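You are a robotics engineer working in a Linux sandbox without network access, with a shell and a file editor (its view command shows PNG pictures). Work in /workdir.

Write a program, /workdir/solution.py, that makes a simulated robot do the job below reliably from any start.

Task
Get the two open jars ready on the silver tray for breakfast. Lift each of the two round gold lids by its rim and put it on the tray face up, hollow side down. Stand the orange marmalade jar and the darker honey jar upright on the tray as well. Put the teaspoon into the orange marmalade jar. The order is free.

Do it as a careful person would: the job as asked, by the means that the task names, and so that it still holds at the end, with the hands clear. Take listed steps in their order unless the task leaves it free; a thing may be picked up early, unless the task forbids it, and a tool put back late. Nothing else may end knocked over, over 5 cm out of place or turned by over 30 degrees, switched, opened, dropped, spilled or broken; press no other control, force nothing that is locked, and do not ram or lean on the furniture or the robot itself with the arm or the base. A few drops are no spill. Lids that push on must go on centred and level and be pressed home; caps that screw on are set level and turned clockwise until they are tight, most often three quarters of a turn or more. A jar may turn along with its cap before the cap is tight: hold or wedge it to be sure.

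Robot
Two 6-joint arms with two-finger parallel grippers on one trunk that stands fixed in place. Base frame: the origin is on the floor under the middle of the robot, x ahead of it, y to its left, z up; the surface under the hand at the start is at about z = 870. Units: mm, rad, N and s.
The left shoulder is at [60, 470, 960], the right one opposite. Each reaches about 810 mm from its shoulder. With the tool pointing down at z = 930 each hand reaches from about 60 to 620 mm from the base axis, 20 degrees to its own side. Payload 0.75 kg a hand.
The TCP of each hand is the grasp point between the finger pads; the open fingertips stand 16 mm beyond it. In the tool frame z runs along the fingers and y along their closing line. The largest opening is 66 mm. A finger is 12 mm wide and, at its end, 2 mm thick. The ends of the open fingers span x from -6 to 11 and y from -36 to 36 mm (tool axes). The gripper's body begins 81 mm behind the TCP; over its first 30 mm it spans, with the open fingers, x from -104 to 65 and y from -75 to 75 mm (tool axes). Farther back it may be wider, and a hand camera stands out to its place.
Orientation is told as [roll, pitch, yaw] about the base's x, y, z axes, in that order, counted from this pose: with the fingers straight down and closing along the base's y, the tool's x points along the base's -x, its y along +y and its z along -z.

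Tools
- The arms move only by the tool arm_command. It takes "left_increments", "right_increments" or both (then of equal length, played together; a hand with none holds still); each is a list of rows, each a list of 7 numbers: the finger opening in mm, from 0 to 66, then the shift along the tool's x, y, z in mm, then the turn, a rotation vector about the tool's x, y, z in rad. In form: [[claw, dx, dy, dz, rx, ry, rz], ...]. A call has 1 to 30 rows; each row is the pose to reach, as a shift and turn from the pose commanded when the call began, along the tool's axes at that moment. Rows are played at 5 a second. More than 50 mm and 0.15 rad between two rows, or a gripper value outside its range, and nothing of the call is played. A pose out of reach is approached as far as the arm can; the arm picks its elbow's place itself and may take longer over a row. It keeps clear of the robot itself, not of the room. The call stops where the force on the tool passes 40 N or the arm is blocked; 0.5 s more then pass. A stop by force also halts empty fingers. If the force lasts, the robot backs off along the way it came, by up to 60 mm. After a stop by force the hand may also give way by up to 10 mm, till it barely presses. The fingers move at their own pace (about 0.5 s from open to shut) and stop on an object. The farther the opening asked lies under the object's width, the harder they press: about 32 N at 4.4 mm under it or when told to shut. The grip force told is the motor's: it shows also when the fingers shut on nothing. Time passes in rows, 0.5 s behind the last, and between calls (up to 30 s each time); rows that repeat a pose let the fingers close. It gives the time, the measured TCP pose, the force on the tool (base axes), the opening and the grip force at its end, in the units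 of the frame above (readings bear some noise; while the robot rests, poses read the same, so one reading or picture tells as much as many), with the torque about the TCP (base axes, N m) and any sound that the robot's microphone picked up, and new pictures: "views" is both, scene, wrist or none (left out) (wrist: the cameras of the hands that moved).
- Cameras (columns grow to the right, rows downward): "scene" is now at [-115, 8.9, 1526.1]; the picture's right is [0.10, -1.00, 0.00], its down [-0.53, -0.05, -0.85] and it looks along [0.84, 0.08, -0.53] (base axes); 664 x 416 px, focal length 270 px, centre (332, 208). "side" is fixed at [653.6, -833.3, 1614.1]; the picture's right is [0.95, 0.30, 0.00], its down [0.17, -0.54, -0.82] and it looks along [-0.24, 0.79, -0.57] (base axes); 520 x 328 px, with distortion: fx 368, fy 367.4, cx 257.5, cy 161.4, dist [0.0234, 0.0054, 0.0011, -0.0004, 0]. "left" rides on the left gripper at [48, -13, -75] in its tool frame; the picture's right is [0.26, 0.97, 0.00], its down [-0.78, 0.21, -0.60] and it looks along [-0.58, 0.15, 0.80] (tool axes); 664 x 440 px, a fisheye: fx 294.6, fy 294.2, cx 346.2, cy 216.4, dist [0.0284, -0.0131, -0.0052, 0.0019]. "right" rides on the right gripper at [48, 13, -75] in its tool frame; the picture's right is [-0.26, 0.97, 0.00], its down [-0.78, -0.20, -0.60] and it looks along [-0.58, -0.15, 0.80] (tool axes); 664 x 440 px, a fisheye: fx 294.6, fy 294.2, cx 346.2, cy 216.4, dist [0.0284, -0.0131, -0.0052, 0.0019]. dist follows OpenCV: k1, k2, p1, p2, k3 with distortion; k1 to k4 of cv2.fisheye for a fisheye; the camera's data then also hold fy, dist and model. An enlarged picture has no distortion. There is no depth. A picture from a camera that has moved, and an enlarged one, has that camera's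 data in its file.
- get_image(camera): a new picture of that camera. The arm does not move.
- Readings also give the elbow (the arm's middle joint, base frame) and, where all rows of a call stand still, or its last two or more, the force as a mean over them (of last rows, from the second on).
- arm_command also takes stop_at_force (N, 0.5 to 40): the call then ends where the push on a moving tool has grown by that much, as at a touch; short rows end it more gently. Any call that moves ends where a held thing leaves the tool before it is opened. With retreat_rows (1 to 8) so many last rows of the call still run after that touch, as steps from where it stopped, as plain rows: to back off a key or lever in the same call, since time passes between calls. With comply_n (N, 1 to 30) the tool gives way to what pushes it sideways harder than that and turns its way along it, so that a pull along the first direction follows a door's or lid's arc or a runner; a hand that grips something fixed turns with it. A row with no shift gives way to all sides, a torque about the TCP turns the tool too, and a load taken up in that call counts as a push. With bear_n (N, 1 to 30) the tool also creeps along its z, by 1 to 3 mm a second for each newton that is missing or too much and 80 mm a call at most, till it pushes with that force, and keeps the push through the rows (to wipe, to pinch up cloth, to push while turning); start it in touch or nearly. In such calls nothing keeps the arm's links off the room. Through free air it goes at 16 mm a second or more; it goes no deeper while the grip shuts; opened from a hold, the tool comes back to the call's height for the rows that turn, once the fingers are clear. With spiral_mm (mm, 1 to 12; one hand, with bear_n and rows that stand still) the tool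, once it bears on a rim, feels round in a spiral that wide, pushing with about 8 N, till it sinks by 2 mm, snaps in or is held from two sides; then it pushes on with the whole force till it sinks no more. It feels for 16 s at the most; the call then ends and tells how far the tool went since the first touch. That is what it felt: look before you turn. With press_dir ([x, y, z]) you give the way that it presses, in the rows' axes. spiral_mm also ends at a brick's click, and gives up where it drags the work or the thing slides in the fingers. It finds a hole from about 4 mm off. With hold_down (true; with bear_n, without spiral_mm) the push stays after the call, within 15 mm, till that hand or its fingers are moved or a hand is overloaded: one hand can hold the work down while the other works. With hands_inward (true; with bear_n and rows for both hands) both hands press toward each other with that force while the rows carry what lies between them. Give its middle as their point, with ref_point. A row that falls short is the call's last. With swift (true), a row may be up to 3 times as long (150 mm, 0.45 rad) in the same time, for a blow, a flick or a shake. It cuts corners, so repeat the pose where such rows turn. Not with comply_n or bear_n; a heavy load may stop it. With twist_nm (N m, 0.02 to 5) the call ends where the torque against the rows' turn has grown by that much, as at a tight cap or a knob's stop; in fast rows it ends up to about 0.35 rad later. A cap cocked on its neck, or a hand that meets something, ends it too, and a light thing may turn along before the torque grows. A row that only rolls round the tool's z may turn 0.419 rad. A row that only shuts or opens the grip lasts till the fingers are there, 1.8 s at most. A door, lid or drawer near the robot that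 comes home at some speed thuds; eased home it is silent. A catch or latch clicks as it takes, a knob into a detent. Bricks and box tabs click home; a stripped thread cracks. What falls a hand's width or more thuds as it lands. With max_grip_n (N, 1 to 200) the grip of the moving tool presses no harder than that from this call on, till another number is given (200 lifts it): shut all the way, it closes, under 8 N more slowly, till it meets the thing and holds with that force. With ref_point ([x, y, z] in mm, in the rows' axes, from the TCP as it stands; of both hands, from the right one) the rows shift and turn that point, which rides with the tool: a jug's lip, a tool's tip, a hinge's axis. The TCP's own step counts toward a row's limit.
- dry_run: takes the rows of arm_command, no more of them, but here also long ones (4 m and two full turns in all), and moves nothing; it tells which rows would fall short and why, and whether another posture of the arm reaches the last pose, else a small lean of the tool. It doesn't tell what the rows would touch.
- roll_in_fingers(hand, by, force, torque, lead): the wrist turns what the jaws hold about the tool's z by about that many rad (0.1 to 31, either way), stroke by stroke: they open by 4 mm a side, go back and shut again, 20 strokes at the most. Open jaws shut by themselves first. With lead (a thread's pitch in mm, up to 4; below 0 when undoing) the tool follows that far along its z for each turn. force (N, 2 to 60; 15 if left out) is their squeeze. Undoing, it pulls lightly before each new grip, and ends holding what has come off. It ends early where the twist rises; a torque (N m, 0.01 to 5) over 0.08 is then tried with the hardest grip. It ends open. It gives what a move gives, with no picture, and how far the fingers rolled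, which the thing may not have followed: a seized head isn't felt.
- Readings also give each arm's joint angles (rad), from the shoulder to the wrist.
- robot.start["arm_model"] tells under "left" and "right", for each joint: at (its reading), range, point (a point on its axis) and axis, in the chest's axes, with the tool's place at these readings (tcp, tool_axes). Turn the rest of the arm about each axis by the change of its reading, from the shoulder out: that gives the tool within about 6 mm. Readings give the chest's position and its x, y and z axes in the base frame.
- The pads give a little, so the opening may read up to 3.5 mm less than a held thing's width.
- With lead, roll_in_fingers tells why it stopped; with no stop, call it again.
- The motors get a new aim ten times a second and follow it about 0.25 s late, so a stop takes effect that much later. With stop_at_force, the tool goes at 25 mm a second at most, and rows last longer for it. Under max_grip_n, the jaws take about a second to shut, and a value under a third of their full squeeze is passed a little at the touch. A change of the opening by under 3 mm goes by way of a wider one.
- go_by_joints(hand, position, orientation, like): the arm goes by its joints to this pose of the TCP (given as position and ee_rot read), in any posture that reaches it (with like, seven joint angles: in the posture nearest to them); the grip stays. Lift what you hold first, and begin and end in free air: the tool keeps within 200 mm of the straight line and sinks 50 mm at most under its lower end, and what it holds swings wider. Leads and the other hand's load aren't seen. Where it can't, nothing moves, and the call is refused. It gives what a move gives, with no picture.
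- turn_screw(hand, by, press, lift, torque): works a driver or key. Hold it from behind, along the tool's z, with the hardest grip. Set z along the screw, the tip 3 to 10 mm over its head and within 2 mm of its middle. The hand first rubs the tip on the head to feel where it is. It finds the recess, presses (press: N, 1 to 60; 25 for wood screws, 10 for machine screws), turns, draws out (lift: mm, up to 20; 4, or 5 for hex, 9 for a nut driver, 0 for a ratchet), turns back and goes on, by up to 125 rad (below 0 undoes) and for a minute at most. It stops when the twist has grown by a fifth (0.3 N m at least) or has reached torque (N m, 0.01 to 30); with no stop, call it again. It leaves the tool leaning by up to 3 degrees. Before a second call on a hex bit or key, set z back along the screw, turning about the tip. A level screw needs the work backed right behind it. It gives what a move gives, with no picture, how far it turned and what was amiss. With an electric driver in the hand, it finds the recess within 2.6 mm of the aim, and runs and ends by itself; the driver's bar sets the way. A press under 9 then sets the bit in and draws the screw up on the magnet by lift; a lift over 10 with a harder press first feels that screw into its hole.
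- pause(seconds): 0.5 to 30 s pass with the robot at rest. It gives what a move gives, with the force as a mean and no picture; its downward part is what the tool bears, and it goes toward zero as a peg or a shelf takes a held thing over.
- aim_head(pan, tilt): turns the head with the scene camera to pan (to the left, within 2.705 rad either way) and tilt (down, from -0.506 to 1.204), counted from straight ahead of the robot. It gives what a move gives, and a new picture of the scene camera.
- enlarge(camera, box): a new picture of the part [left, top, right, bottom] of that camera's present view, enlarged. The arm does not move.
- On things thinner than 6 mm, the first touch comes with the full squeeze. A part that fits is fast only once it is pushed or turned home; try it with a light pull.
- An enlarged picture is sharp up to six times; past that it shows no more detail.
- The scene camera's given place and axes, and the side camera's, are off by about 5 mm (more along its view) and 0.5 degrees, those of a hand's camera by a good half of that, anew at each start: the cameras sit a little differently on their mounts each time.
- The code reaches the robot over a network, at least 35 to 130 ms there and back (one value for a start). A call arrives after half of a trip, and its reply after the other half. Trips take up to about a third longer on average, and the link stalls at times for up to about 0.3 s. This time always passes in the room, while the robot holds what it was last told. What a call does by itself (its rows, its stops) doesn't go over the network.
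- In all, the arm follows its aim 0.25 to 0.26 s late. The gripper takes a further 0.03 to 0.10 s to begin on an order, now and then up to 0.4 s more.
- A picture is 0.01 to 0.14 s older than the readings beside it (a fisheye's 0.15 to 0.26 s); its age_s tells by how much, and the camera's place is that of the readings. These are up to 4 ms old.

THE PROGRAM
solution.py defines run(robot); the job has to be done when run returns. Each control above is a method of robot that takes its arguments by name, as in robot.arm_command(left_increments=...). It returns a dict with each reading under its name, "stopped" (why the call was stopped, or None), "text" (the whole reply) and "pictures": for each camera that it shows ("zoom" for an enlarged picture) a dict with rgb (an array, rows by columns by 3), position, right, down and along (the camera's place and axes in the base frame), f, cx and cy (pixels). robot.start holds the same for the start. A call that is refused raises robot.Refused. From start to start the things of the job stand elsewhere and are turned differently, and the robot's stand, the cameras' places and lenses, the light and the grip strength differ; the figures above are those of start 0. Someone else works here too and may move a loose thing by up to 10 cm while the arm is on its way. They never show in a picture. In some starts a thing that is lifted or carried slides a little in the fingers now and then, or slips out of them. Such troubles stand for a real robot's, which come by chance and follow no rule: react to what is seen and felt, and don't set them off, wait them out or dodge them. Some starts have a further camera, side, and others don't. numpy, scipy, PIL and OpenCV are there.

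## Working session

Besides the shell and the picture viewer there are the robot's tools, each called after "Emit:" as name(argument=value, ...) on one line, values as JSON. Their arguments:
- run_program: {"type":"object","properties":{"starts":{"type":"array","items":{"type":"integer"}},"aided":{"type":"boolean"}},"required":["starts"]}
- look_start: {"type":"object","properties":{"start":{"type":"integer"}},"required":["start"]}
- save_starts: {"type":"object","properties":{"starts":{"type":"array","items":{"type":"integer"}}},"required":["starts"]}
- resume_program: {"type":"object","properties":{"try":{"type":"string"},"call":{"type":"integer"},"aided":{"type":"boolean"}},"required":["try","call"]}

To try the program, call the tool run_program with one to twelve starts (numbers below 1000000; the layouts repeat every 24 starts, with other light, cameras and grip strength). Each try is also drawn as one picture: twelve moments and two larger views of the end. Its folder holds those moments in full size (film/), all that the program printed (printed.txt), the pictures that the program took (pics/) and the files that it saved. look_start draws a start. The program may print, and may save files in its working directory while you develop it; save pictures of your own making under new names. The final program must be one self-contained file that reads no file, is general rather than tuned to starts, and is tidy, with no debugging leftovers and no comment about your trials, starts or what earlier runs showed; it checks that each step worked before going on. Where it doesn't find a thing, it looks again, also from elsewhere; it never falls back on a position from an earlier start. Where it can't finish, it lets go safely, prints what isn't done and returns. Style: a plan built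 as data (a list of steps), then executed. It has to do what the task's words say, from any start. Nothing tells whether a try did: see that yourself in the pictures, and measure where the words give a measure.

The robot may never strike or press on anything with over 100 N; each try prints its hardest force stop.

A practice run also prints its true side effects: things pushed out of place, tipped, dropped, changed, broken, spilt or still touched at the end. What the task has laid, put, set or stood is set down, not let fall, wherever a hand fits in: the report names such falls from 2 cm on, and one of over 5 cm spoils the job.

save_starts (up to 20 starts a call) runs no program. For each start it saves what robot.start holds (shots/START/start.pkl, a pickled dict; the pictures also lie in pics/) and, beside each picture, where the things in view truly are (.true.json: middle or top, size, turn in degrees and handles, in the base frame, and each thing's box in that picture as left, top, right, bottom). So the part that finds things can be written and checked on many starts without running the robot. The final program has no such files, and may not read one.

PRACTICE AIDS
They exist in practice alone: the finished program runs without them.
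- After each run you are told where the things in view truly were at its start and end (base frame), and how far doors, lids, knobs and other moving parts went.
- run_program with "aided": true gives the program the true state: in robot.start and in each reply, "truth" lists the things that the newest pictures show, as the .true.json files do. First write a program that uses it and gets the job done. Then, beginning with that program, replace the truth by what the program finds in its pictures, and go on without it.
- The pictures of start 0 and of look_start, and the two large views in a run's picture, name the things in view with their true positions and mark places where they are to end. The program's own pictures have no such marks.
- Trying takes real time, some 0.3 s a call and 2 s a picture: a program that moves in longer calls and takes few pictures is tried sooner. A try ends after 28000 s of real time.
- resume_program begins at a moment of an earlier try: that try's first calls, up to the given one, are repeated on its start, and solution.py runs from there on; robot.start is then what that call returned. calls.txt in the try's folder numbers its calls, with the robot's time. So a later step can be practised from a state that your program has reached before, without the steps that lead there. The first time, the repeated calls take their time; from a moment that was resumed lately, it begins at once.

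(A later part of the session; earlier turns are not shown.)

```bash
cd /workdir && cat src/d_shapes.py src/e_find.py
```

```text
# ---------------------------------------------------------------- the shapes of things

def along(line, spacing):
    """Evenly spaced points on a polyline."""
    lengths = np.r_[0, np.cumsum(np.linalg.norm(np.diff(line, axis=0), axis=1))]
    places = np.arange(spacing / 2, lengths[-1], spacing)
    return np.stack([np.interp(places, lengths, column) for column in line.T], axis=1)


class Round:
    """A solid of revolution, given by (radius, height) from its foot to its top."""

    def __init__(self, profile):
        self.profile = np.array([(0, profile[0][1]), *profile, (0, profile[-1][1])], float)
        self.radius, self.height = self.profile.max(axis=0)
        self.rings = np.vstack([along(self.profile[1:-1], 2.0), profile])
        core = grid((AHEAD, 0.6 * self.radius, 0.3 * self.radius), (LEFT, 0.6 * self.radius, 0.6 * self.radius))
        self.core = np.vstack([core + UP * part * self.height for part in (0.2, 0.45, 0.7)])

    def outline(self, pose, eye):
        seen_from = pose.local(eye)
        low, high = self.profile[:-1], self.profile[1:]
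        outward, upward = (high - low)[:, 1], (low - high)[:, 0]
        facing = outward * low[:, 0] + upward * (low[:, 1] - seen_from[2])
        grazing = np.arccos(np.clip(facing / np.maximum(outward * np.hypot(*seen_from[:2]), 1e-6), -1, 1))
        path = np.vstack([np.linspace((*corner, a), (*corner, b), 16)
                          for corner, a, b in zip(high, grazing, grazing[1:])])
        radius, height, angle = path.T
        half = np.stack([radius * np.cos(angle), radius * np.sin(angle), height], axis=1)
        line = along(np.vstack([half, half[::-1] * [1, -1, 1]]), 2.0) @ about_z(heading(seen_from)).T
        rays = line - seen_from
        crossing = (self.rings[:, 1] - seen_from[2]) / np.where(np.abs(rays[:, 2:]) < 1e-3, 1e-3, rays[:, 2:])
        off_axis = np.linalg.norm(seen_from[:2] + crossing[..., None] * rays[:, None, :2], axis=2)
        free = (off_axis > self.rings[:, 0] - 0.3).all(axis=1)
        tangents = np.roll(line, -1, axis=0) - np.roll(line, 1, axis=0)
        return curve_outline(pose.place(line[free]), tangents[free] @ pose.axes.T, eye)


def spoon_pattern():
    """Points on the teaspoon (weights above 0) and round it (below 0); x runs toward the bowl."""
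    way, half, height = np.array([(-70, 3, 2), (-66, 4.7, 2), (-35, 4, 2), (-15, 3.3, 5), (5, 2.7, 9), (18, 2.6, 11),
                                  (28, 9.5, 10), (43, 14.5, 9), (58, 12.3, 10), (70, 2, 11)]).T
    x = np.arange(-68.0, 69.0, 4.0)
    half, z = np.interp(x, way, half), np.interp(x, way, height)
    on = np.vstack([np.stack([x, part * half, z], axis=1) for part in (-0.7, 0, 0.7)])
    beside = np.vstack([np.stack([x, side * (half + 6), z], axis=1) for side in (-1, 1)])
    beyond = np.array([(side * end, y, 6.5 + 4.5 * side) for side in (-1, 1) for end in (74, 77, 80) for y in (-3, 3)])
    off = np.vstack([beside, beyond])
    return np.vstack([on, off]), np.r_[np.full(len(on), 1 / len(on)), np.full(len(off), -1 / len(off))]


def tray_pattern():
    """Points on the tray's rim (weights above 0) and to both sides of it (below 0)."""
    corners = np.array([(1, 1), (-1, 1), (-1, -1), (1, -1), (1, 1)])
    rims = [along(np.c_[corners * (TRAY_HALF - inset), np.full(5, 3)], 20.0) for inset in (0, 12, 38, -24)]
    weights = [np.full(len(rim), sign * 0.5 / len(rim)) for rim, sign in zip(rims, (1, 1, -1, -1))]
    return np.vstack(rims), np.concatenate(weights)


TRAY_HALF, TRAY_HEIGHT, TRAY_WALL, TRAY_FLOOR = np.array([195.0, 135.0]), 18.0, 17.0, 4.0
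TRAY_PATTERN, SPOON_PATTERN = tray_pattern(), spoon_pattern()
HANDLE, NECK, BOWL, TIP = np.array([(-51.0, 0, 0), (20, 0, 9), (43, 0, 9), (70, 0, 11)])
CUP_SHAPE = Round([(27, 0), (39, 138)])
LID_SHAPE = Round([(28.9, 0), (28.9, 12), (28.3, 13.4), (27, 14)])
MARMALADE_SHAPE = Round([(31, 0), (34.5, 2), (36, 6), (36, 69), (34.5, 75), (28, 85), (29, 87), (27.4, 89.5),
                         (27.4, 95), (28, 97), (28, 100), (27, 103)])
HONEY_SHAPE = Round([(30, 0), (33.5, 2), (35, 6), (35, 62), (33.5, 68), (27, 78), (28.2, 80), (26.2, 82.5),
                     (26.2, 88), (26.8, 90), (26.8, 93), (26, 96)])


def finger_outline(opening):
    """The edges of the two fingertips as the hand's camera sees them."""
    edge = np.array([(11.3, 7.6, 0), (8.3, 0, 16), (-2.0, 0, 16), (-10.5, 2.1, -10)]) + (0, opening / 2, 0)
    parts = np.linspace(0.15, 0.85, 10)[:, None]
    points = np.vstack([a + parts * (b - a) for a, b in zip(edge, edge[1:])])
    tangents = np.repeat(np.diff(edge, axis=0), len(parts), axis=0)
    points, tangents = np.vstack([points, points * [1, -1, 1]]), np.vstack([tangents, tangents * [-1, 1, -1]])
    return lambda pose, eye: curve_outline(pose.place(points), tangents @ pose.axes.T, eye)


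# ---------------------------------------------------------------- telling things from the counter

def balanced(view, centre):
    """The picture with its colours divided by that of the counter around centre."""
    ring = grid(((1, 0, 0), 160, 10), ((0, 1, 0), 160, 10)) + (centre[0], centre[1], TABLE)
    colours = sample(view.rgb, view.pixels(ring)[None])[0]
    light = colours.mean(axis=1)
    plain = (light > 0.6 * np.percentile(light, 95)) & (np.ptp(colours, axis=1) < 0.4 * light)
    return view.rgb / (np.median(colours[plain], axis=0) if plain.any() else np.full(3, 140, np.float32))


def warmth(colours):
    """Near 0 for the counter and for steel, over 0.3 for gold, orange and red."""
    return (colours[..., 0] - colours[..., 2]) / (colours[..., 0] + colours[..., 2] + 0.12)


def edginess(colours):
    """Relative change of colour from pixel to pixel."""
    smooth = blurred(colours, 0.6)
    slope_x, slope_y = slopes(smooth)
    return np.sqrt((slope_x ** 2 + slope_y ** 2).mean(axis=2)) / (0.5 + 0.5 * smooth.mean(axis=2))


def yellowness(colours):
    """Of a warm colour: 0 for red, 1 for yellow."""
    return (colours[..., 1] - colours[..., 2]) / np.maximum(colours[..., 0] - colours[..., 2], 0.02)


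def gold(colours):
    return ramp(warmth(colours), 0.08, 0.32) * ramp(yellowness(colours), 0.45, 0.58)


def orange(colours):
    tint = ramp(-np.abs(yellowness(colours) - 0.35), -0.2, -0.13)
    return ramp(warmth(colours), 0.2, 0.35) * tint * ramp(colours[..., 0], 0.55, 0.75)


def amber(colours):
    return ramp(warmth(colours), 0.12, 0.25) * ramp(yellowness(colours), 0.55, 0.4) * ramp(colours[..., 0], 0.8, 0.6)


def scarlet(colours):
    return ramp(warmth(colours), 0.35, 0.55) * ramp(yellowness(colours), 0.22, 0.14)


def solid_mask(colours, gap):
    """Whatever is coloured or has sharp edges, with gaps of that many pixels closed."""
    mask = np.maximum(ramp(warmth(colours), 0.1, 0.35), ramp(edginess(colours), 0.02, 0.07))
    return cv2.morphologyEx(mask, cv2.MORPH_CLOSE, disc(gap))


def steel_mask(colours):
    """Cutlery mirrors the room in sharp, colourless streaks."""
    streaks = np.maximum(ramp(edginess(colours), 0.03, 0.16), ramp(colours.mean(axis=2), 1.2, 1.5))
    return cv2.morphologyEx(streaks, cv2.MORPH_CLOSE, disc(2)) * ramp(-warmth(colours), -0.3, -0.15)


def changed(before, after):
    """What the later view shows that the earlier one does not, give or take a few pixels."""
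    old, new = blurred(before.rgb, 1.0), blurred(after.rgb, 1.0)
    old *= np.median((new + 1) / (old + 1), axis=(0, 1))
    excess = np.maximum(cv2.erode(old, disc(3)) - new, new - cv2.dilate(old, disc(3))).max(axis=2)
    return cv2.morphologyEx(ramp(excess / (old.mean(axis=2) + 30), 0.04, 0.15), cv2.MORPH_CLOSE, disc(4))


def finger_mask(view):
    grey = view.rgb.mean(axis=2)
    return ramp(-grey / np.percentile(grey[60:200, 220:460], 75), -0.95, -0.2)


def past_fingers(view):
    """The part of the picture that the fingers leave free."""
    fingers = ramp(finger_mask(view), 0.6, 0.8) * ramp(-warmth(view.rgb / 255), -0.25, -0.15)
    return 1 - cv2.dilate(fingers, disc(2))


# ---------------------------------------------------------------- finding things

@dataclass(frozen=True, eq=False)
class Kind:
    """A kind of round thing: how it looks and how it is taken."""
    shape: Round
    colour: callable
    cover: float                # the least part of it that shows this colour
    glass: bool = False
    hold: tuple = (0.0, 0.0)    # the height at which it is gripped, and how far that lies beyond the TCP
    pitches: tuple = ()         # leans of the tool, in degrees, the best first
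    approach: tuple = ()        # stations on the way in, as (back, up) from the grasp
    lift: float = 0.0           # how high it is carried


LID_WAYS = (9.5, 11.0), (25, 35, 12, 45), ((120, 180), (34, 72), (14, 32), (7, 17)), 36.0
JAR_WAYS = (45, 55, 65, 35, 75), ((150, 120), (100, 60), (55, 30), (33, 18)), 40.0
LID = Kind(LID_SHAPE, gold, 0.65, False, *LID_WAYS)
MARMALADE = Kind(MARMALADE_SHAPE, orange, 0.33, True, (99.0, 6.0), *JAR_WAYS)
HONEY = Kind(HONEY_SHAPE, amber, 0.28, True, (92.0, 6.0), *JAR_WAYS)
CUP = Kind(CUP_SHAPE, scarlet, 0.7)

TRAY, SPOON, MARMALADE_JAR, LIDS = "tray", "teaspoon", "marmalade jar", ("first lid", "second lid")
KINDS = {"cup": CUP, MARMALADE_JAR: MARMALADE, "honey jar": HONEY, **dict.fromkeys(LIDS, LID)}
TO_MOVE = tuple(name for name, kind in KINDS.items() if kind.pitches)
WORK_MIDDLE, WORK_HALF = np.array([600.0, 0.0, TABLE]), np.array([360.0, 780.0])


def silhouette(view, points, margin):
    """The part of the picture that these points span, widened by margin mm."""
    hull = cv2.convexHull(np.clip(view.pixels(points), -5000, 5000).round().astype(np.int32))
    region = cv2.fillConvexPoly(np.zeros(view.rgb.shape[:2], np.float32), hull, 1)
    return cv2.dilate(region, disc(margin * view.scale(points.mean(axis=0))))


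def outline_mask(view, colours, kind, at):
    if kind.glass:
        return solid_mask(colours, np.clip(4 * view.scale(at), 2, 4))
    return cv2.morphologyEx(kind.colour(colours), cv2.MORPH_CLOSE, disc(np.clip(2 * view.scale(at), 1, 3)))


def find_round(view, colours, kind):
    """Where a thing of that kind stands, or None. What is hidden counts for less than its colour would."""
    core = kind.shape.core
    tint = blurred(kind.colour(colours) * view.usable + 0.7 * kind.cover * (1 - view.usable), 0.8)
    places = grid((AHEAD, WORK_HALF[0], 8), (LEFT, WORK_HALF[1], 8))
    rough, cover = match(view, tint, (core, np.full(len(core), 1 / len(core))), [upright(WORK_MIDDLE)], places)
    DEBUG.append(round(float(cover),2))
    if cover < kind.cover:
        return None
    mask, toward = outline_mask(view, colours, kind, rough.at), level(heading(rough.at - view.pose.at))
    shifts = grid((toward, 12 + 0.45 * kind.shape.height, 3), (np.cross(UP, toward), 24, 3))
    pose = seek(view, mask, kind.shape.outline, rough, shifts, 1.5)[0]
    found = fit(view, mask, kind.shape.outline, pose, pose, pose.at, [8, 8, 0, 0, 0, 0], 4, 1.0 * kind.glass)
    DEBUG.append('/%.2f/%.1f'%(found.support,found.visible))
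    if kind is CUP or (found.visible > 0.5 and found.support > 0.5):
        return found.pose
    colour_is_enough = kind.glass and cover > 0.5 and found.visible > 0.5 and view.model != "fisheye"
    return rough if colour_is_enough else None


def sweep(view, mask, pattern, cell, yaws):
    """Poses on the counter at which a flat pattern agrees with the mask, to within a cell, the best first."""
    points, weights = pattern
    x, y = (np.arange(-half, half + 1, cell) for half in WORK_HALF + 100)
    places = WORK_MIDDLE + np.stack([*np.meshgrid(x, y, indexing="ij"), np.zeros((len(x), len(y)))], axis=2)
    layout = sample(mask, view.pixels(places + points[:, 2].mean() * UP))
    half = int(np.linalg.norm(points, axis=1).max() / cell) + 2
    best, best_yaw = np.full(layout.shape, -1.0), np.zeros(layout.shape)
    for yaw in yaws:
        kernel = np.zeros((2 * half + 1,) * 2, np.float32)
        np.add.at(kernel, tuple((half + (points @ about_z(yaw).T)[:, :2] / cell).round().astype(int).T), weights)
        scores = cv2.filter2D(layout, -1, kernel, borderType=cv2.BORDER_CONSTANT)
        best_yaw[scores > best] = yaw
        best = np.maximum(best, scores)
    while True:
        peak = np.unravel_index(best.argmax(), best.shape)
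        yield upright(places[peak], best_yaw[peak])
        best[apart(places, places[peak]) < 80] = -1


def spun(pose, half, step):
    """The pose turned about its own upright by all angles on a grid."""
    return [pose.times(upright((0, 0, 0), angle)) for angle in np.arange(-half, half + step / 2, step)]


def find_tray(view, colours):
    edges = blurred(ramp(edginess(colours), 0.02, 0.08) * view.usable, max(3 * view.scale(WORK_MIDDLE), 0.7))
    rough = next(sweep(view, edges, TRAY_PATTERN, 6, np.radians(np.arange(0, 180, 3))))
    pose, score = match(view, edges, TRAY_PATTERN, spun(rough, 0.04, 0.008), grid((AHEAD, 8, 2), (LEFT, 8, 2)))
    DEBUG.append(round(float(score),2))
    return pose if score > (0.38 if view.model == "fisheye" else 0.3) else None


def is_spoon(view, colours, steel, pose):
    """Unlike an edge, the teaspoon has a wide bowl and an end, and the same light surface all round it."""
    def values(image, points):
        return sample(image, view.pixels(pose.place(points))[None])[0]

    bowl = values(steel, BOWL + grid((AHEAD, 10, 5), (LEFT, 10, 5))).mean()
    goes_on = min(values(steel, (end, 0, 5) + grid((LEFT, 12, 2))).max() for end in (-88, 88))
    around = values(colours, SPOON_PATTERN[0][SPOON_PATTERN[1] < 0] * (1.08, 1.25, 1)).mean(axis=1)
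    plain = (np.abs(around / max(np.median(around), 0.6) - 1) < 0.2).mean()
    DEBUG.append('%.2f/%.2f/%.2f'%(bowl,goes_on,plain))
    return bowl > 0.8 and goes_on < 0.72 and plain > 0.68


def find_lying_spoon(view, colours):
    """The teaspoon, if it lies where the counter is seen steeply enough."""
    steel = blurred(steel_mask(colours), 0.7)
    circle = view.pose.at + (view.pose.at[2] - TABLE) * (1.5 * level(np.arange(0, 6.3, 0.1)) - UP)
    steep = silhouette(view, np.clip(circle, WORK_MIDDLE - [*WORK_HALF, 0], WORK_MIDDLE + [*WORK_HALF, 0]), 0)
    mask = steel * view.usable * steep
    for rough in itertools.islice(sweep(view, mask, SPOON_PATTERN, 2.5, np.radians(np.arange(0, 360, 5))), 8):
        poses = spun(rough, 0.09, 0.03) + spun(rough.times(upright((0, 0, 0), np.pi)), 0.09, 0.03)
        pose, score = match(view, steel * view.usable, SPOON_PATTERN, poses, grid((AHEAD, 10, 2), (LEFT, 10, 2)))
        if score > 0.52 and is_spoon(view, colours, steel, pose):
            return pose
    return None


def handle_shows(view, colours, jar):
    """Whether a thin stick, unlike what lies to both sides of it, stands out of the jar."""
    toward = level(heading(jar.at - view.pose.at))
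    across, heights = np.cross(UP, toward), np.arange(-14.0, 15.0, 2.0)[:, None]
    middles = jar.at + 118 * UP + grid((across, 33, 1.5), (toward, 30, 10))
    sticks = np.vstack([middles[:, None] + heights * (UP + lean * across) for lean in np.arange(-0.5, 0.6, 0.1)])
    left, middle, right = (sample(blurred(colours, 0.7), view.pixels(sticks + side * across)) for side in (8, 0, -8))
    contrast = np.maximum(middle - np.maximum(left, right), np.minimum(left, right) - middle)
    score = np.percentile(contrast.max(axis=2), 25, axis=1).max()
    DEBUG.append('H%.2f'%score)
    return score > 0.22


def search(view, dipped):
    """The poses of the things that this view shows. A spoon that was dipped and shows in the jar gets the jar's pose."""
    colours, view, scene = balanced(view, WORK_MIDDLE), copy.copy(view), {}
    for name, kind in KINDS.items():
        scene[name] = find_round(view, colours, kind)
        if scene[name]:
            view.usable = view.usable * (1 - silhouette(view, kind.shape.outline(scene[name], view.pose.at)[0], 8))
    scene[TRAY] = find_tray(view, colours)
    if scene[TRAY]:
        corners = np.array([(1, 1, 0), (-1, 1, 0), (-1, -1, 0), (1, -1, 0)])
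        outer, inner = (scene[TRAY].place(corners * [*(TRAY_HALF - inset), 0] + 8 * UP) for inset in (-10, 26))
        view.usable = view.usable * (1 - silhouette(view, outer, 0) + silhouette(view, inner, 0))
    scene[SPOON] = find_lying_spoon(view, colours)
    if dipped and not scene[SPOON] and scene[MARMALADE_JAR] and handle_shows(view, colours, scene[MARMALADE_JAR]):
        scene[SPOON] = scene[MARMALADE_JAR]
    return {name: pose for name, pose in scene.items() if pose}


def named_like(seen, scene):
    """What was seen, with the two lids named as in the scene."""
    other = dict(zip(LIDS, LIDS[::-1]))
    swapped = {other.get(name, name): pose for name, pose in seen.items()}
    return max((seen, swapped), key=lambda one: sum(max(150 - apart(one[name].at, scene[name].at), 0)
                                                    for name in LIDS if name in one and name in scene))


def completed(scene, seen):
    """The scene plus what only another view has shown, set right by the nearest thing that both have."""
    seen = named_like(seen, scene)
    shared = [name for name in seen if name in scene and apart(seen[name].at, scene[name].at) < 80]
    added = {}
    for name in set(seen) - set(scene):
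        mark = min(shared, key=lambda other: apart(seen[other].at, seen[name].at), default=None)
        added[name] = seen[name].shifted(scene[mark].at - seen[mark].at) if mark else seen[name]
    return scene | added
```

```bash
cd /workdir && cat src/f_plan.py src/g_hand.py
```

```text
# ---------------------------------------------------------------- the plan

@dataclass(frozen=True, eq=False)
class Step:
    """One hand takes one thing and sets it down at spot; the teaspoon goes into the marmalade."""
    name: str
    hand: str
    pitch: float
    skew: float = 0.0           # of the tool from the arm's plane
    draw: float = 0.0           # how far a distant jar is drawn in before it is lifted
    spot: np.ndarray = None
    side: float = 0.0           # the way that the wrist twists for the teaspoon

    def doubt(self, failed):
        """A cost for having failed in a like way before."""
        alike = [step for step in failed if (step.name, step.hand, step.draw) == (self.name, self.hand, self.draw)]
        return 0.8 * len(alike) ** 2 + 1.5 * sum((step.pitch, step.skew) == (self.pitch, self.skew) for step in alike)


MOST_TWIST = 2.97
LOOKING_PITCH, DIP_PITCH = np.radians([45, 76])
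FINGERTIPS = np.array([3.0, 0.0, 16.0])
JAR_FLOOR, OVER_JAR = 6.0, 140.0
HEAD = np.array([-120.0, 0.0, 1505.0])


def hand_points(opening):
    """Points on the outside of a hand, in the tool frame."""
    fingers = [(3 + front * (6 + 0.3 * back), side * (opening / 2 + 3 + 0.35 * back), 16 - back)
               for back in (0, 20, 45, 70) for front in (-1, 1) for side in (-1, 1)]
    rail = itertools.product((-30, 30), (-75, -38, 0, 38, 75), (-81, -111))
    brackets = itertools.product((-104, -67, 65), (-35, 0, 35), (-81, -111))
    wrist = [45 * level(angle) - back * UP for angle in np.arange(6) * np.pi / 3 for back in (150, 200)]
    return np.array([*fingers, *rail, *brackets, *wrist], float)


OPEN_HAND, NARROW_HAND = hand_points(OPEN), hand_points(NARROW)


def grasp_pose(step, foot, back=0.0, up=0.0):
    """The tool pose that holds a round thing, or a station on the way to it."""
    height, depth = KINDS[step.name].hold
    centre, axis = foot.place(height * UP), foot.axes[:, 2]
    yaw = bearing(step.hand, centre) + step.skew
    pitch = min(step.pitch, LOOKING_PITCH) if back > 40 else step.pitch
    axes = tool_axes(yaw, pitch - np.arctan2(axis @ level(yaw), axis[2]))
    axes = axes @ about_z(np.arctan((axis @ axes[:, 1]) / (axis @ axes[:, 0])))
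    return Pose(centre - depth * axes[:, 2] - back * level(yaw) + up * UP, axes)


def lifted(step, pose, height):
    """Lids go straight up, jars by the elbow alone."""
    return raised(step.hand, pose, height) if KINDS[step.name].glass else pose.shifted(height * UP)


def drawn_in(step, pose):
    return pose.shifted(-step.draw * level(bearing(step.hand, pose.at)))


def handle_pose(step, spoon, up=0.0):
    """The tool pose that has the spoon's handle between the fingertips and its bowl in the camera's view."""
    point = spoon.place(HANDLE)
    plane = bearing(step.hand, point)
    twist = step.side + wrap(plane - heading(spoon.axes[:, 0]) - step.side)
    axes = tool_axes(plane - np.clip(twist, -MOST_TWIST, MOST_TWIST), step.pitch)
    pose = Pose(point + up * UP - axes @ FINGERTIPS, axes)
    return within_reach(step.hand, pose) if up > 40 else pose


def spoon_in_hand(pivot):
    """The spoon in the tool frame, when its bowl hangs by pivot below the fingertips."""
    axes = FINGERS_DOWN @ about_y(pivot)
    return Pose(FINGERTIPS - axes @ HANDLE, axes)


def dip_pose(hand, side, in_hand, point):
    """The tool pose, fingers nearly level and camera on top, that brings in_hand (tool frame) to point."""
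    at = point
    for _ in range(4):
        axes = tool_axes(bearing(hand, at), DIP_PITCH, side * MOST_TWIST)
        at = point - axes @ in_hand
    return Pose(at, axes)


def tray_margin(tray, points):
    """How far the points lie inside the tray's flat floor."""
    return (TRAY_HALF - TRAY_WALL - np.abs(tray.local(points)[..., :2])).min(axis=-1)


def on_tray(scene, name):
    return tray_margin(scene[TRAY], scene[name].at) > KINDS[name].shape.radius - 5


def room(points, scene, *without, upward=1.0):
    """How far each set of points (the last axis but one) stays from the things; height counts upward times."""
    least = np.full(points.shape[:-2], 100.0)
    for name in set(scene) - set(without):
        if name == TRAY:
            aside, top = np.abs(tray_margin(scene[TRAY], points) + TRAY_WALL / 2) - TRAY_WALL / 2, TRAY_HEIGHT
        elif name == SPOON:
            x, y, _ = np.moveaxis(scene[SPOON].local(points), -1, 0)
            aside, top = np.hypot(np.maximum(np.abs(x) - 55, 0), y) - 15, 14.0
        else:
            aside, top = apart(points, scene[name].at) - KINDS[name].shape.radius, KINDS[name].shape.height
        least = np.minimum(least, np.maximum(aside, upward * (points[..., 2] - TABLE - top)).min(axis=-1))
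    return least


def shortfall(value, ample, least):
    """A cost that is 0 where value is ample, rises to 9 where it is the least allowed, and is endless below."""
    return np.where(value < least, np.inf, 9 * (np.maximum(ample - value, 0) / (ample - least)) ** 2)


def strain(hand, wrists, loaded=False):
    """The cost of reaching so far with the wrist (the last axis but one runs over its places)."""
    spare = 597 - np.linalg.norm(wrists - SHOULDER[hand], axis=-1).max(axis=-1)
    return shortfall(spare, 60, 22 * loaded)


def carried(hand, points, foot, spots):
    """Points that ride with a thing, once it has been taken from foot to each of the spots."""
    turns = turn((bearing(hand, spots) - bearing(hand, foot))[:, None] * UP)
    return spots[:, None] + (points - foot) @ turns.transpose(0, 2, 1)


def body_points(step, foot):
    """Points on the hand and the thing: on the way in, and as the thing is carried."""
    kind = KINDS[step.name]
    ring = foot.place(kind.shape.radius * level(np.arange(12) * np.pi / 6))
    poses = [grasp_pose(step, foot, *station) for station in ((0, 0), *kind.approach[1:3])]
    held = np.vstack([poses[0].place(OPEN_HAND), ring, [foot.at]])
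    return np.vstack([held, *(pose.place(OPEN_HAND) for pose in poses[1:])]), held + lifted(step, poses[0], kind.lift).at - poses[0].at


def wrist_points(step, foot):
    grasp = grasp_pose(step, foot)
    return np.array([pose.place(WRIST) for pose in (grasp, lifted(step, grasp, KINDS[step.name].lift))])


def taking_cost(step, scene):
    foot = scene[step.name]
    hand = np.vstack([grasp_pose(step, foot, *at).place(OPEN_HAND) for at in ((0, 0), *KINDS[step.name].approach[1:])])
    cost = shortfall(room(hand, scene, step.name), 22, 0)
    cost += strain(step.hand, wrist_points(step, drawn_in(step, foot)), KINDS[step.name].glass)
    if step.draw:
        swept = np.vstack([body_points(step, foot.toward(drawn_in(step, foot), part))[0] for part in (0.4, 0.7, 1)])
        cost += 5 + step.draw / 25 + strain(step.hand, wrist_points(step, foot)[:1])
        cost += shortfall(room(swept, scene, step.name), 25, 8)
    return float(cost + 5 * abs(step.skew))


def placing_costs(step, scene, spots):
    """The cost of carrying the step's thing from where it is to each of the spots."""
    foot, hand = drawn_in(step, scene[step.name]), step.hand
    glass = KINDS[step.name].glass
    costs = strain(hand, carried(hand, wrist_points(step, foot), foot.at, spots), glass) + 0.003 * apart(spots, foot.at)
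    if glass and overtaxed(hand, grasp_pose(step, foot)):
        costs[apart(spots, SHOULDER[hand]) < apart(foot.at, SHOULDER[hand])] = np.inf
    fine = np.isfinite(costs)
    if fine.any():
        standing, flying = body_points(step, foot)
        gap = room(carried(hand, standing, foot.at, spots[fine]), scene, step.name, TRAY)
        gap = np.minimum(gap, room(carried(hand, standing, foot.at, spots[fine]), {TRAY: scene[TRAY]}) + 10)
        for part in np.linspace(0.1, 1, 11):
            midway = carried(hand, flying - TRAY_FLOOR * UP, foot.at, between(hand, foot.at, spots[fine], part))
            gap = np.minimum(gap, room(midway, scene, step.name, TRAY, upward=2.0) + 4 * (part < 0.3))
        costs[fine] += shortfall(gap, 36, 10)
    return costs


def spoon_ways(hand, scene):
    """The steps by which that hand could take the spoon, with their costs."""
    spoon, ways = scene[SPOON], []
    side = np.copysign(1, wrap(bearing(hand, spoon.place(HANDLE)) - heading(spoon.axes[:, 0])))
    for rank, pitch in ((0, 0), (2, 8), (3, -8), (8, 16)):
        step = Step(SPOON, hand, np.radians(pitch), side=side)
        pose = handle_pose(step, spoon)
        cost = rank + strain(hand, pose.place([WRIST])) + shortfall(room(pose.place(NARROW_HAND), scene, SPOON), 20, -2)
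        ways.append((float(cost), step))
    return ways


def dipping_points(hand, part, spots):
    """Where these points of the hand get to as it puts the spoon into a jar at each of the spots."""
    foot = SHOULDER[hand] * [1, 1, 0] + [650, 0, TABLE]
    poses = [dip_pose(hand, side, spoon_in_hand(0).place(TIP), foot + height * UP)
             for side in (-1, 1) for height in (JAR_FLOOR, OVER_JAR)]
    return carried(hand, np.vstack([pose.place(part) for pose in poses]), foot, spots)


def dipping_costs(hand, scene, spots):
    gap = room(dipping_points(hand, OPEN_HAND, spots), scene, SPOON, MARMALADE_JAR)
    return strain(hand, dipping_points(hand, WRIST, spots)) + shortfall(gap, 25, 3)


def best_dip(scene, failed=()):
    return min(((cost + step.doubt(failed) + dipping_costs(hand, scene, scene[MARMALADE_JAR].at[None])[0], step)
                for hand in HANDS for cost, step in spoon_ways(hand, scene)), key=lambda way: way[0])


def settled(scene):
    """The scene without what is still to be moved onto the tray."""
    return {name: pose for name, pose in scene.items() if name not in TO_MOVE or on_tray(scene, name)}


def tray_spots(name, scene):
    """Spots on the tray and their costs: off the rim, in the head's sight, and the marmalade handy for the spoon."""
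    kind, tray = KINDS[name], scene[TRAY]
    spots = tray.place(grid((AHEAD, TRAY_HALF[0], 14), (LEFT, TRAY_HALF[1], 14)))
    costs = shortfall(tray_margin(tray, spots) - kind.shape.radius, 30, 10)
    spots, costs = spots[np.isfinite(costs)], costs[np.isfinite(costs)]
    costs += 0.004 * (130 + (spots - tray.at) @ AHEAD * (-1 if kind.glass else 1))
    behind = level(heading(tray.at - HEAD))
    for other in set(TO_MOVE) & set(settled(scene)) - {name}:
        offsets = scene[other].at - spots
        depth = np.clip(offsets @ behind, -115 * KINDS[other].glass, 115 * kind.glass)
        costs += 4 * ramp(np.linalg.norm(offsets - depth[:, None] * behind, axis=1), 85, 45)
    if kind is MARMALADE and SPOON in scene:
        rest = settled(scene)
        dips = np.array([dipping_costs(hand, rest, spots) for hand in HANDS])
        takes = np.array([[min(cost for cost, _ in spoon_ways(hand, rest))] for hand in HANDS])
        costs += np.minimum((dips + takes).min(axis=0), 40) + 0.1 * np.minimum(dips.max(axis=0), 10)
    elif kind is HONEY and SPOON in scene and MARMALADE_JAR in settled(scene):
        points = dipping_points(best_dip(settled(scene))[1].hand, OPEN_HAND, scene[MARMALADE_JAR].at[None])
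        costs += np.minimum(shortfall(room(points - (spots - tray.at)[:, None], {name: tray}), 25, 3), 40)
    return spots, costs


def counter_spots(name, scene, next_hand):
    """Spots beside the tray where one hand can leave a thing for the other, and their costs."""
    spots = np.array([565.0, 0.0, TABLE]) + grid((AHEAD, 200, 40), (LEFT, 320, 40))
    spots = spots[tray_margin(scene[TRAY], spots) < -TRAY_WALL - KINDS[name].shape.radius - 15]
    return spots, 11 + (np.maximum(apart(spots, SHOULDER[next_hand]) - 580, 0) / 50) ** 2


def ways_to_move(name, scene, failed, hand, spots, spot_costs):
    """The cheapest steps, with their costs, that take the thing to one of the spots, no two of them close."""
    kind, ways = KINDS[name], []
    for draw, skew, (rank, pitch) in itertools.product((0, 30, 60, 90) if kind.glass else (0,), (0.0, 0.5, -0.5),
                                                       enumerate(kind.pitches)):
        step = Step(name, hand, np.radians(pitch), skew, draw)
        if not draw or overtaxed(hand, grasp_pose(step, scene[name])) or any(other.name == name for other in failed):
            cost = 0.4 * rank + step.doubt(failed) + taking_cost(step, scene)
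            if cost + spot_costs.min() < min((way[0] for way in ways), default=np.inf) + 1:
                costs = cost + spot_costs + placing_costs(step, scene, spots)
                ways += [(costs[k], step, spots[k]) for k in np.flatnonzero(np.isfinite(costs))]
    chosen = []
    for cost, step, spot in sorted(ways, key=lambda way: way[0]):
        if len(chosen) < 4 and all(apart(spot, other.spot) > 55 for _, other in chosen):
            chosen.append((cost, replace(step, spot=spot)))
    return chosen


def ways_to_do(name, scene, failed):
    hands = [hand for hand in HANDS if apart(scene[name].at, SHOULDER[hand]) < 800]
    spots = tray_spots(name, scene)
    ways = [way for hand in hands for way in ways_to_move(name, scene, failed, hand, *spots)]
    if min((cost for cost, _ in ways), default=np.inf) > 15:
        for hand, other in (HANDS, HANDS[::-1]):
            if hand in hands and apart(scene[name].at, SHOULDER[other]) > 680:
                ways += ways_to_move(name, scene, failed, hand, *counter_spots(name, scene, other))[:2]
    return ways


def make_plan(scene, to_do, failed):
    """A list of steps that does as many of these things as can be done, the spoon last.

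    A beam search over the order and the spots: a part of a plan is judged by its own cost
    and by what the rest would cost at best.
    """
    dips = SPOON in to_do and MARMALADE_JAR in scene
    things = frozenset(to_do) - {SPOON}
    if dips and not np.isfinite(best_dip(settled(scene) | {MARMALADE_JAR: scene[MARMALADE_JAR]})[0]):
        things |= {MARMALADE_JAR}
    least = {name: min([cost for cost, _ in ways_to_do(name, scene, failed)] + [15.0]) for name in things}
    beam, endings = [(0.0, [], scene, things)], []
    while beam:
        grown = []
        for total, steps, now, left in beam:
            cost, dip = best_dip(now, failed) if dips and on_tray(now, MARMALADE_JAR) else (np.inf, None)
            undone = sum(not on_tray(now, name) for name in left)
            endings.append((total + 200 * undone + min(cost, 190), steps + [dip] * bool(np.isfinite(cost))))
            for name in sorted(left):
                if sum(step.name == name for step in steps) < 2:
                    for cost, step in ways_to_do(name, now, failed):
                        then = now | {name: upright(step.spot)}
                        rest = left - {name} if on_tray(then, name) else left
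                        outlook = total + cost + sum(2.0 if other == name else least[other] for other in rest)
                        grown.append((outlook, (total + cost, steps + [step], then, rest)))
        beam = []
        for _, entry in sorted(grown, key=lambda pair: pair[0]):
            if len(beam) < 8 and sum(entry[3] == other[3] for other in beam) < 4:
                beam.append(entry)
    return min(endings, key=lambda ending: ending[0])[1]


# ---------------------------------------------------------------- a hand with its camera

class Hand(Arm):
    """An arm and its camera. What the camera shows is told in the frame of the arm's own readings."""

    def __init__(self, robot, hand):
        super().__init__(robot, hand)
        self.mount, self.mount_support = None, 0.0
        self.look(robot.start)

    def look(self, reply=None):
        view = View((reply or self.robot.get_image(camera=self.hand))["pictures"][self.hand])
        view.pose = self.pose.holding(view.pose)
        if self.opening == OPEN and self.mount_support < 0.99:
            self.find_mount(view)
        view.pose = self.pose.times(self.mount or view.pose)
        return view

    def find_mount(self, view):
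        """Works out where the camera truly sits from where it sees the fingertips."""
        mask, outline, tool = finger_mask(view), finger_outline(OPEN), upright((0, 0, 0))
        start = seek(view, mask, outline, tool, grid((AHEAD, 10, 1), (LEFT, 10, 1), (UP, 9, 3)), 2)[0]
        found = fit(view, mask, outline, start, tool, view.pose.at, [3, 3, 3, 0.005, 0.005, 0.005], 5)
        if found.support > max(self.mount_support, 0.9):
            self.mount, self.mount_support = found.pose.holding(view.pose), found.support

    def look_around(self):
        """Views of the counter from three places high over its front edge."""
        views = []
        for outward in (0.0, -0.4, -0.8):
            self.swing(resting(self.hand, outward))
            views.append(self.look())
        self.park()
        return views

    def sight(self, name, expected, span):
        """The pose of a round thing that is expected within span of that pose."""
        kind, view = KINDS[name], self.look()
        colours = balanced(view, expected.at)
        mask = outline_mask(view, colours, kind, expected.at)
        view.usable = view.usable * silhouette(view, expected.place(380 * level(np.arange(0, 6.3, 0.05))), 0)
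        toward = level(heading(expected.at - view.pose.at))
        shifts = grid((toward, span, 3), (np.cross(UP, toward), span + 9, 3), (UP, min(span, 21), 3))
        start = seek(view, mask, kind.shape.outline, expected, shifts, 3)[0]
        spread = np.repeat([10, 0.06], 3) * min(span / 18, 1)
        found = fit(view, mask, kind.shape.outline, start, expected, self.pose.at, spread, 8, 1.0 * kind.glass)
        core = view.pixels(found.pose.place(kind.shape.core))[None]
        cover = sample(kind.colour(colours), core).sum() / max(sample(view.usable, core).sum(), 1)
        LOG('sight', name, view, found, cover, self, expected)
        if found.support < (0.4 if span < 18 else 0.55 if cover > 0.6 * kind.cover else 0.8):
            raise Trouble(f"the {self.hand} hand does not see the {name} where it was")
        return found.pose

    def sight_spoon(self, expected, span, rise):
        """The pose of the spoon on the counter, expected within span and rise of that pose."""
        view = self.look()
        mask = steel_mask(balanced(view, expected.at))
        shifts = grid((AHEAD, span, 3), (LEFT, span, 3), (UP, rise, 6))
        pose = match(view, blurred(mask, 2.5), SPOON_PATTERN, spun(expected, 0.12, 0.06), shifts)[0]
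        shifts = grid((AHEAD, 4, 1), (LEFT, 4, 1), (UP, min(rise, 4), 2))
        pose, score = match(view, blurred(mask, 1.2), SPOON_PATTERN, spun(pose, 0.045, 0.015), shifts)
        LOG('spoon', view, pose, score, self, expected)
        if score < 0.3:
            raise Trouble(f"the {self.hand} hand does not see the teaspoon where it was")
        return pose

    def sight_held_spoon(self, empty, expected_pivot):
        """The spoon in the tool frame; empty is the view from the same pose without it.

        A narrow grip tells that the handle has turned on its edge; then it cannot droop, and the fingers hide it.
        """
        if self.width < 4:
            return spoon_in_hand(expected_pivot - 0.04)
        view = self.look()
        mask = blurred((2 * changed(empty, view) - 1) * past_fingers(empty), 1.0)
        found = []
        for droop in np.radians(np.arange(-12, 30, 1.5)):
            held = spoon_in_hand(expected_pivot + droop)
            poses = [self.pose.times(held.turned(angle * UP, FINGERTIPS)) for angle in np.arange(-0.06, 0.07, 0.03)]
            shifts = grid((poses[2].axes[:, 0], 15, 3), (self.pose.axes[:, 1], 2, 1))
            pose, score = match(view, mask, SPOON_PATTERN, poses, shifts)
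            found.append((score - 0.15 * abs(droop), self.pose.holding(pose)))
        score, held = max(found, key=lambda pair: pair[0])
        LOG('pair', empty, view, self, held, score)
        if score < 0.6:
            raise Trouble(f"the {self.hand} hand does not see how it holds the teaspoon")
        return held

    def check_marmalade_below(self, empty, jar):
        """The marmalade has to show between the fingers; empty is a view that tells where they hide it."""
        view = self.look()
        surface = jar.place(22 * level(np.arange(0, 6.3, 0.4)) + 72 * UP)
        region = silhouette(view, surface, 0) * past_fingers(empty) * view.usable
        warm = ramp(warmth(balanced(view, jar.at)), 0.04, 0.1)
        share = ((warm * region).sum() + 100) / (region.sum() + 100)
        LOG('below', view, surface, share, region.sum())
        if share < 0.25:
            raise Trouble("the marmalade jar is not under the teaspoon")

    def holds(self, name):
        least, most = (0.8, 14) if name == SPOON else (46, 63.5)
        return self.opening == 0 and least < self.width < most

    def check_hold(self, name):
        if not self.holds(name):
            raise Trouble(f"the {name} is not in the {self.hand} hand")
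```

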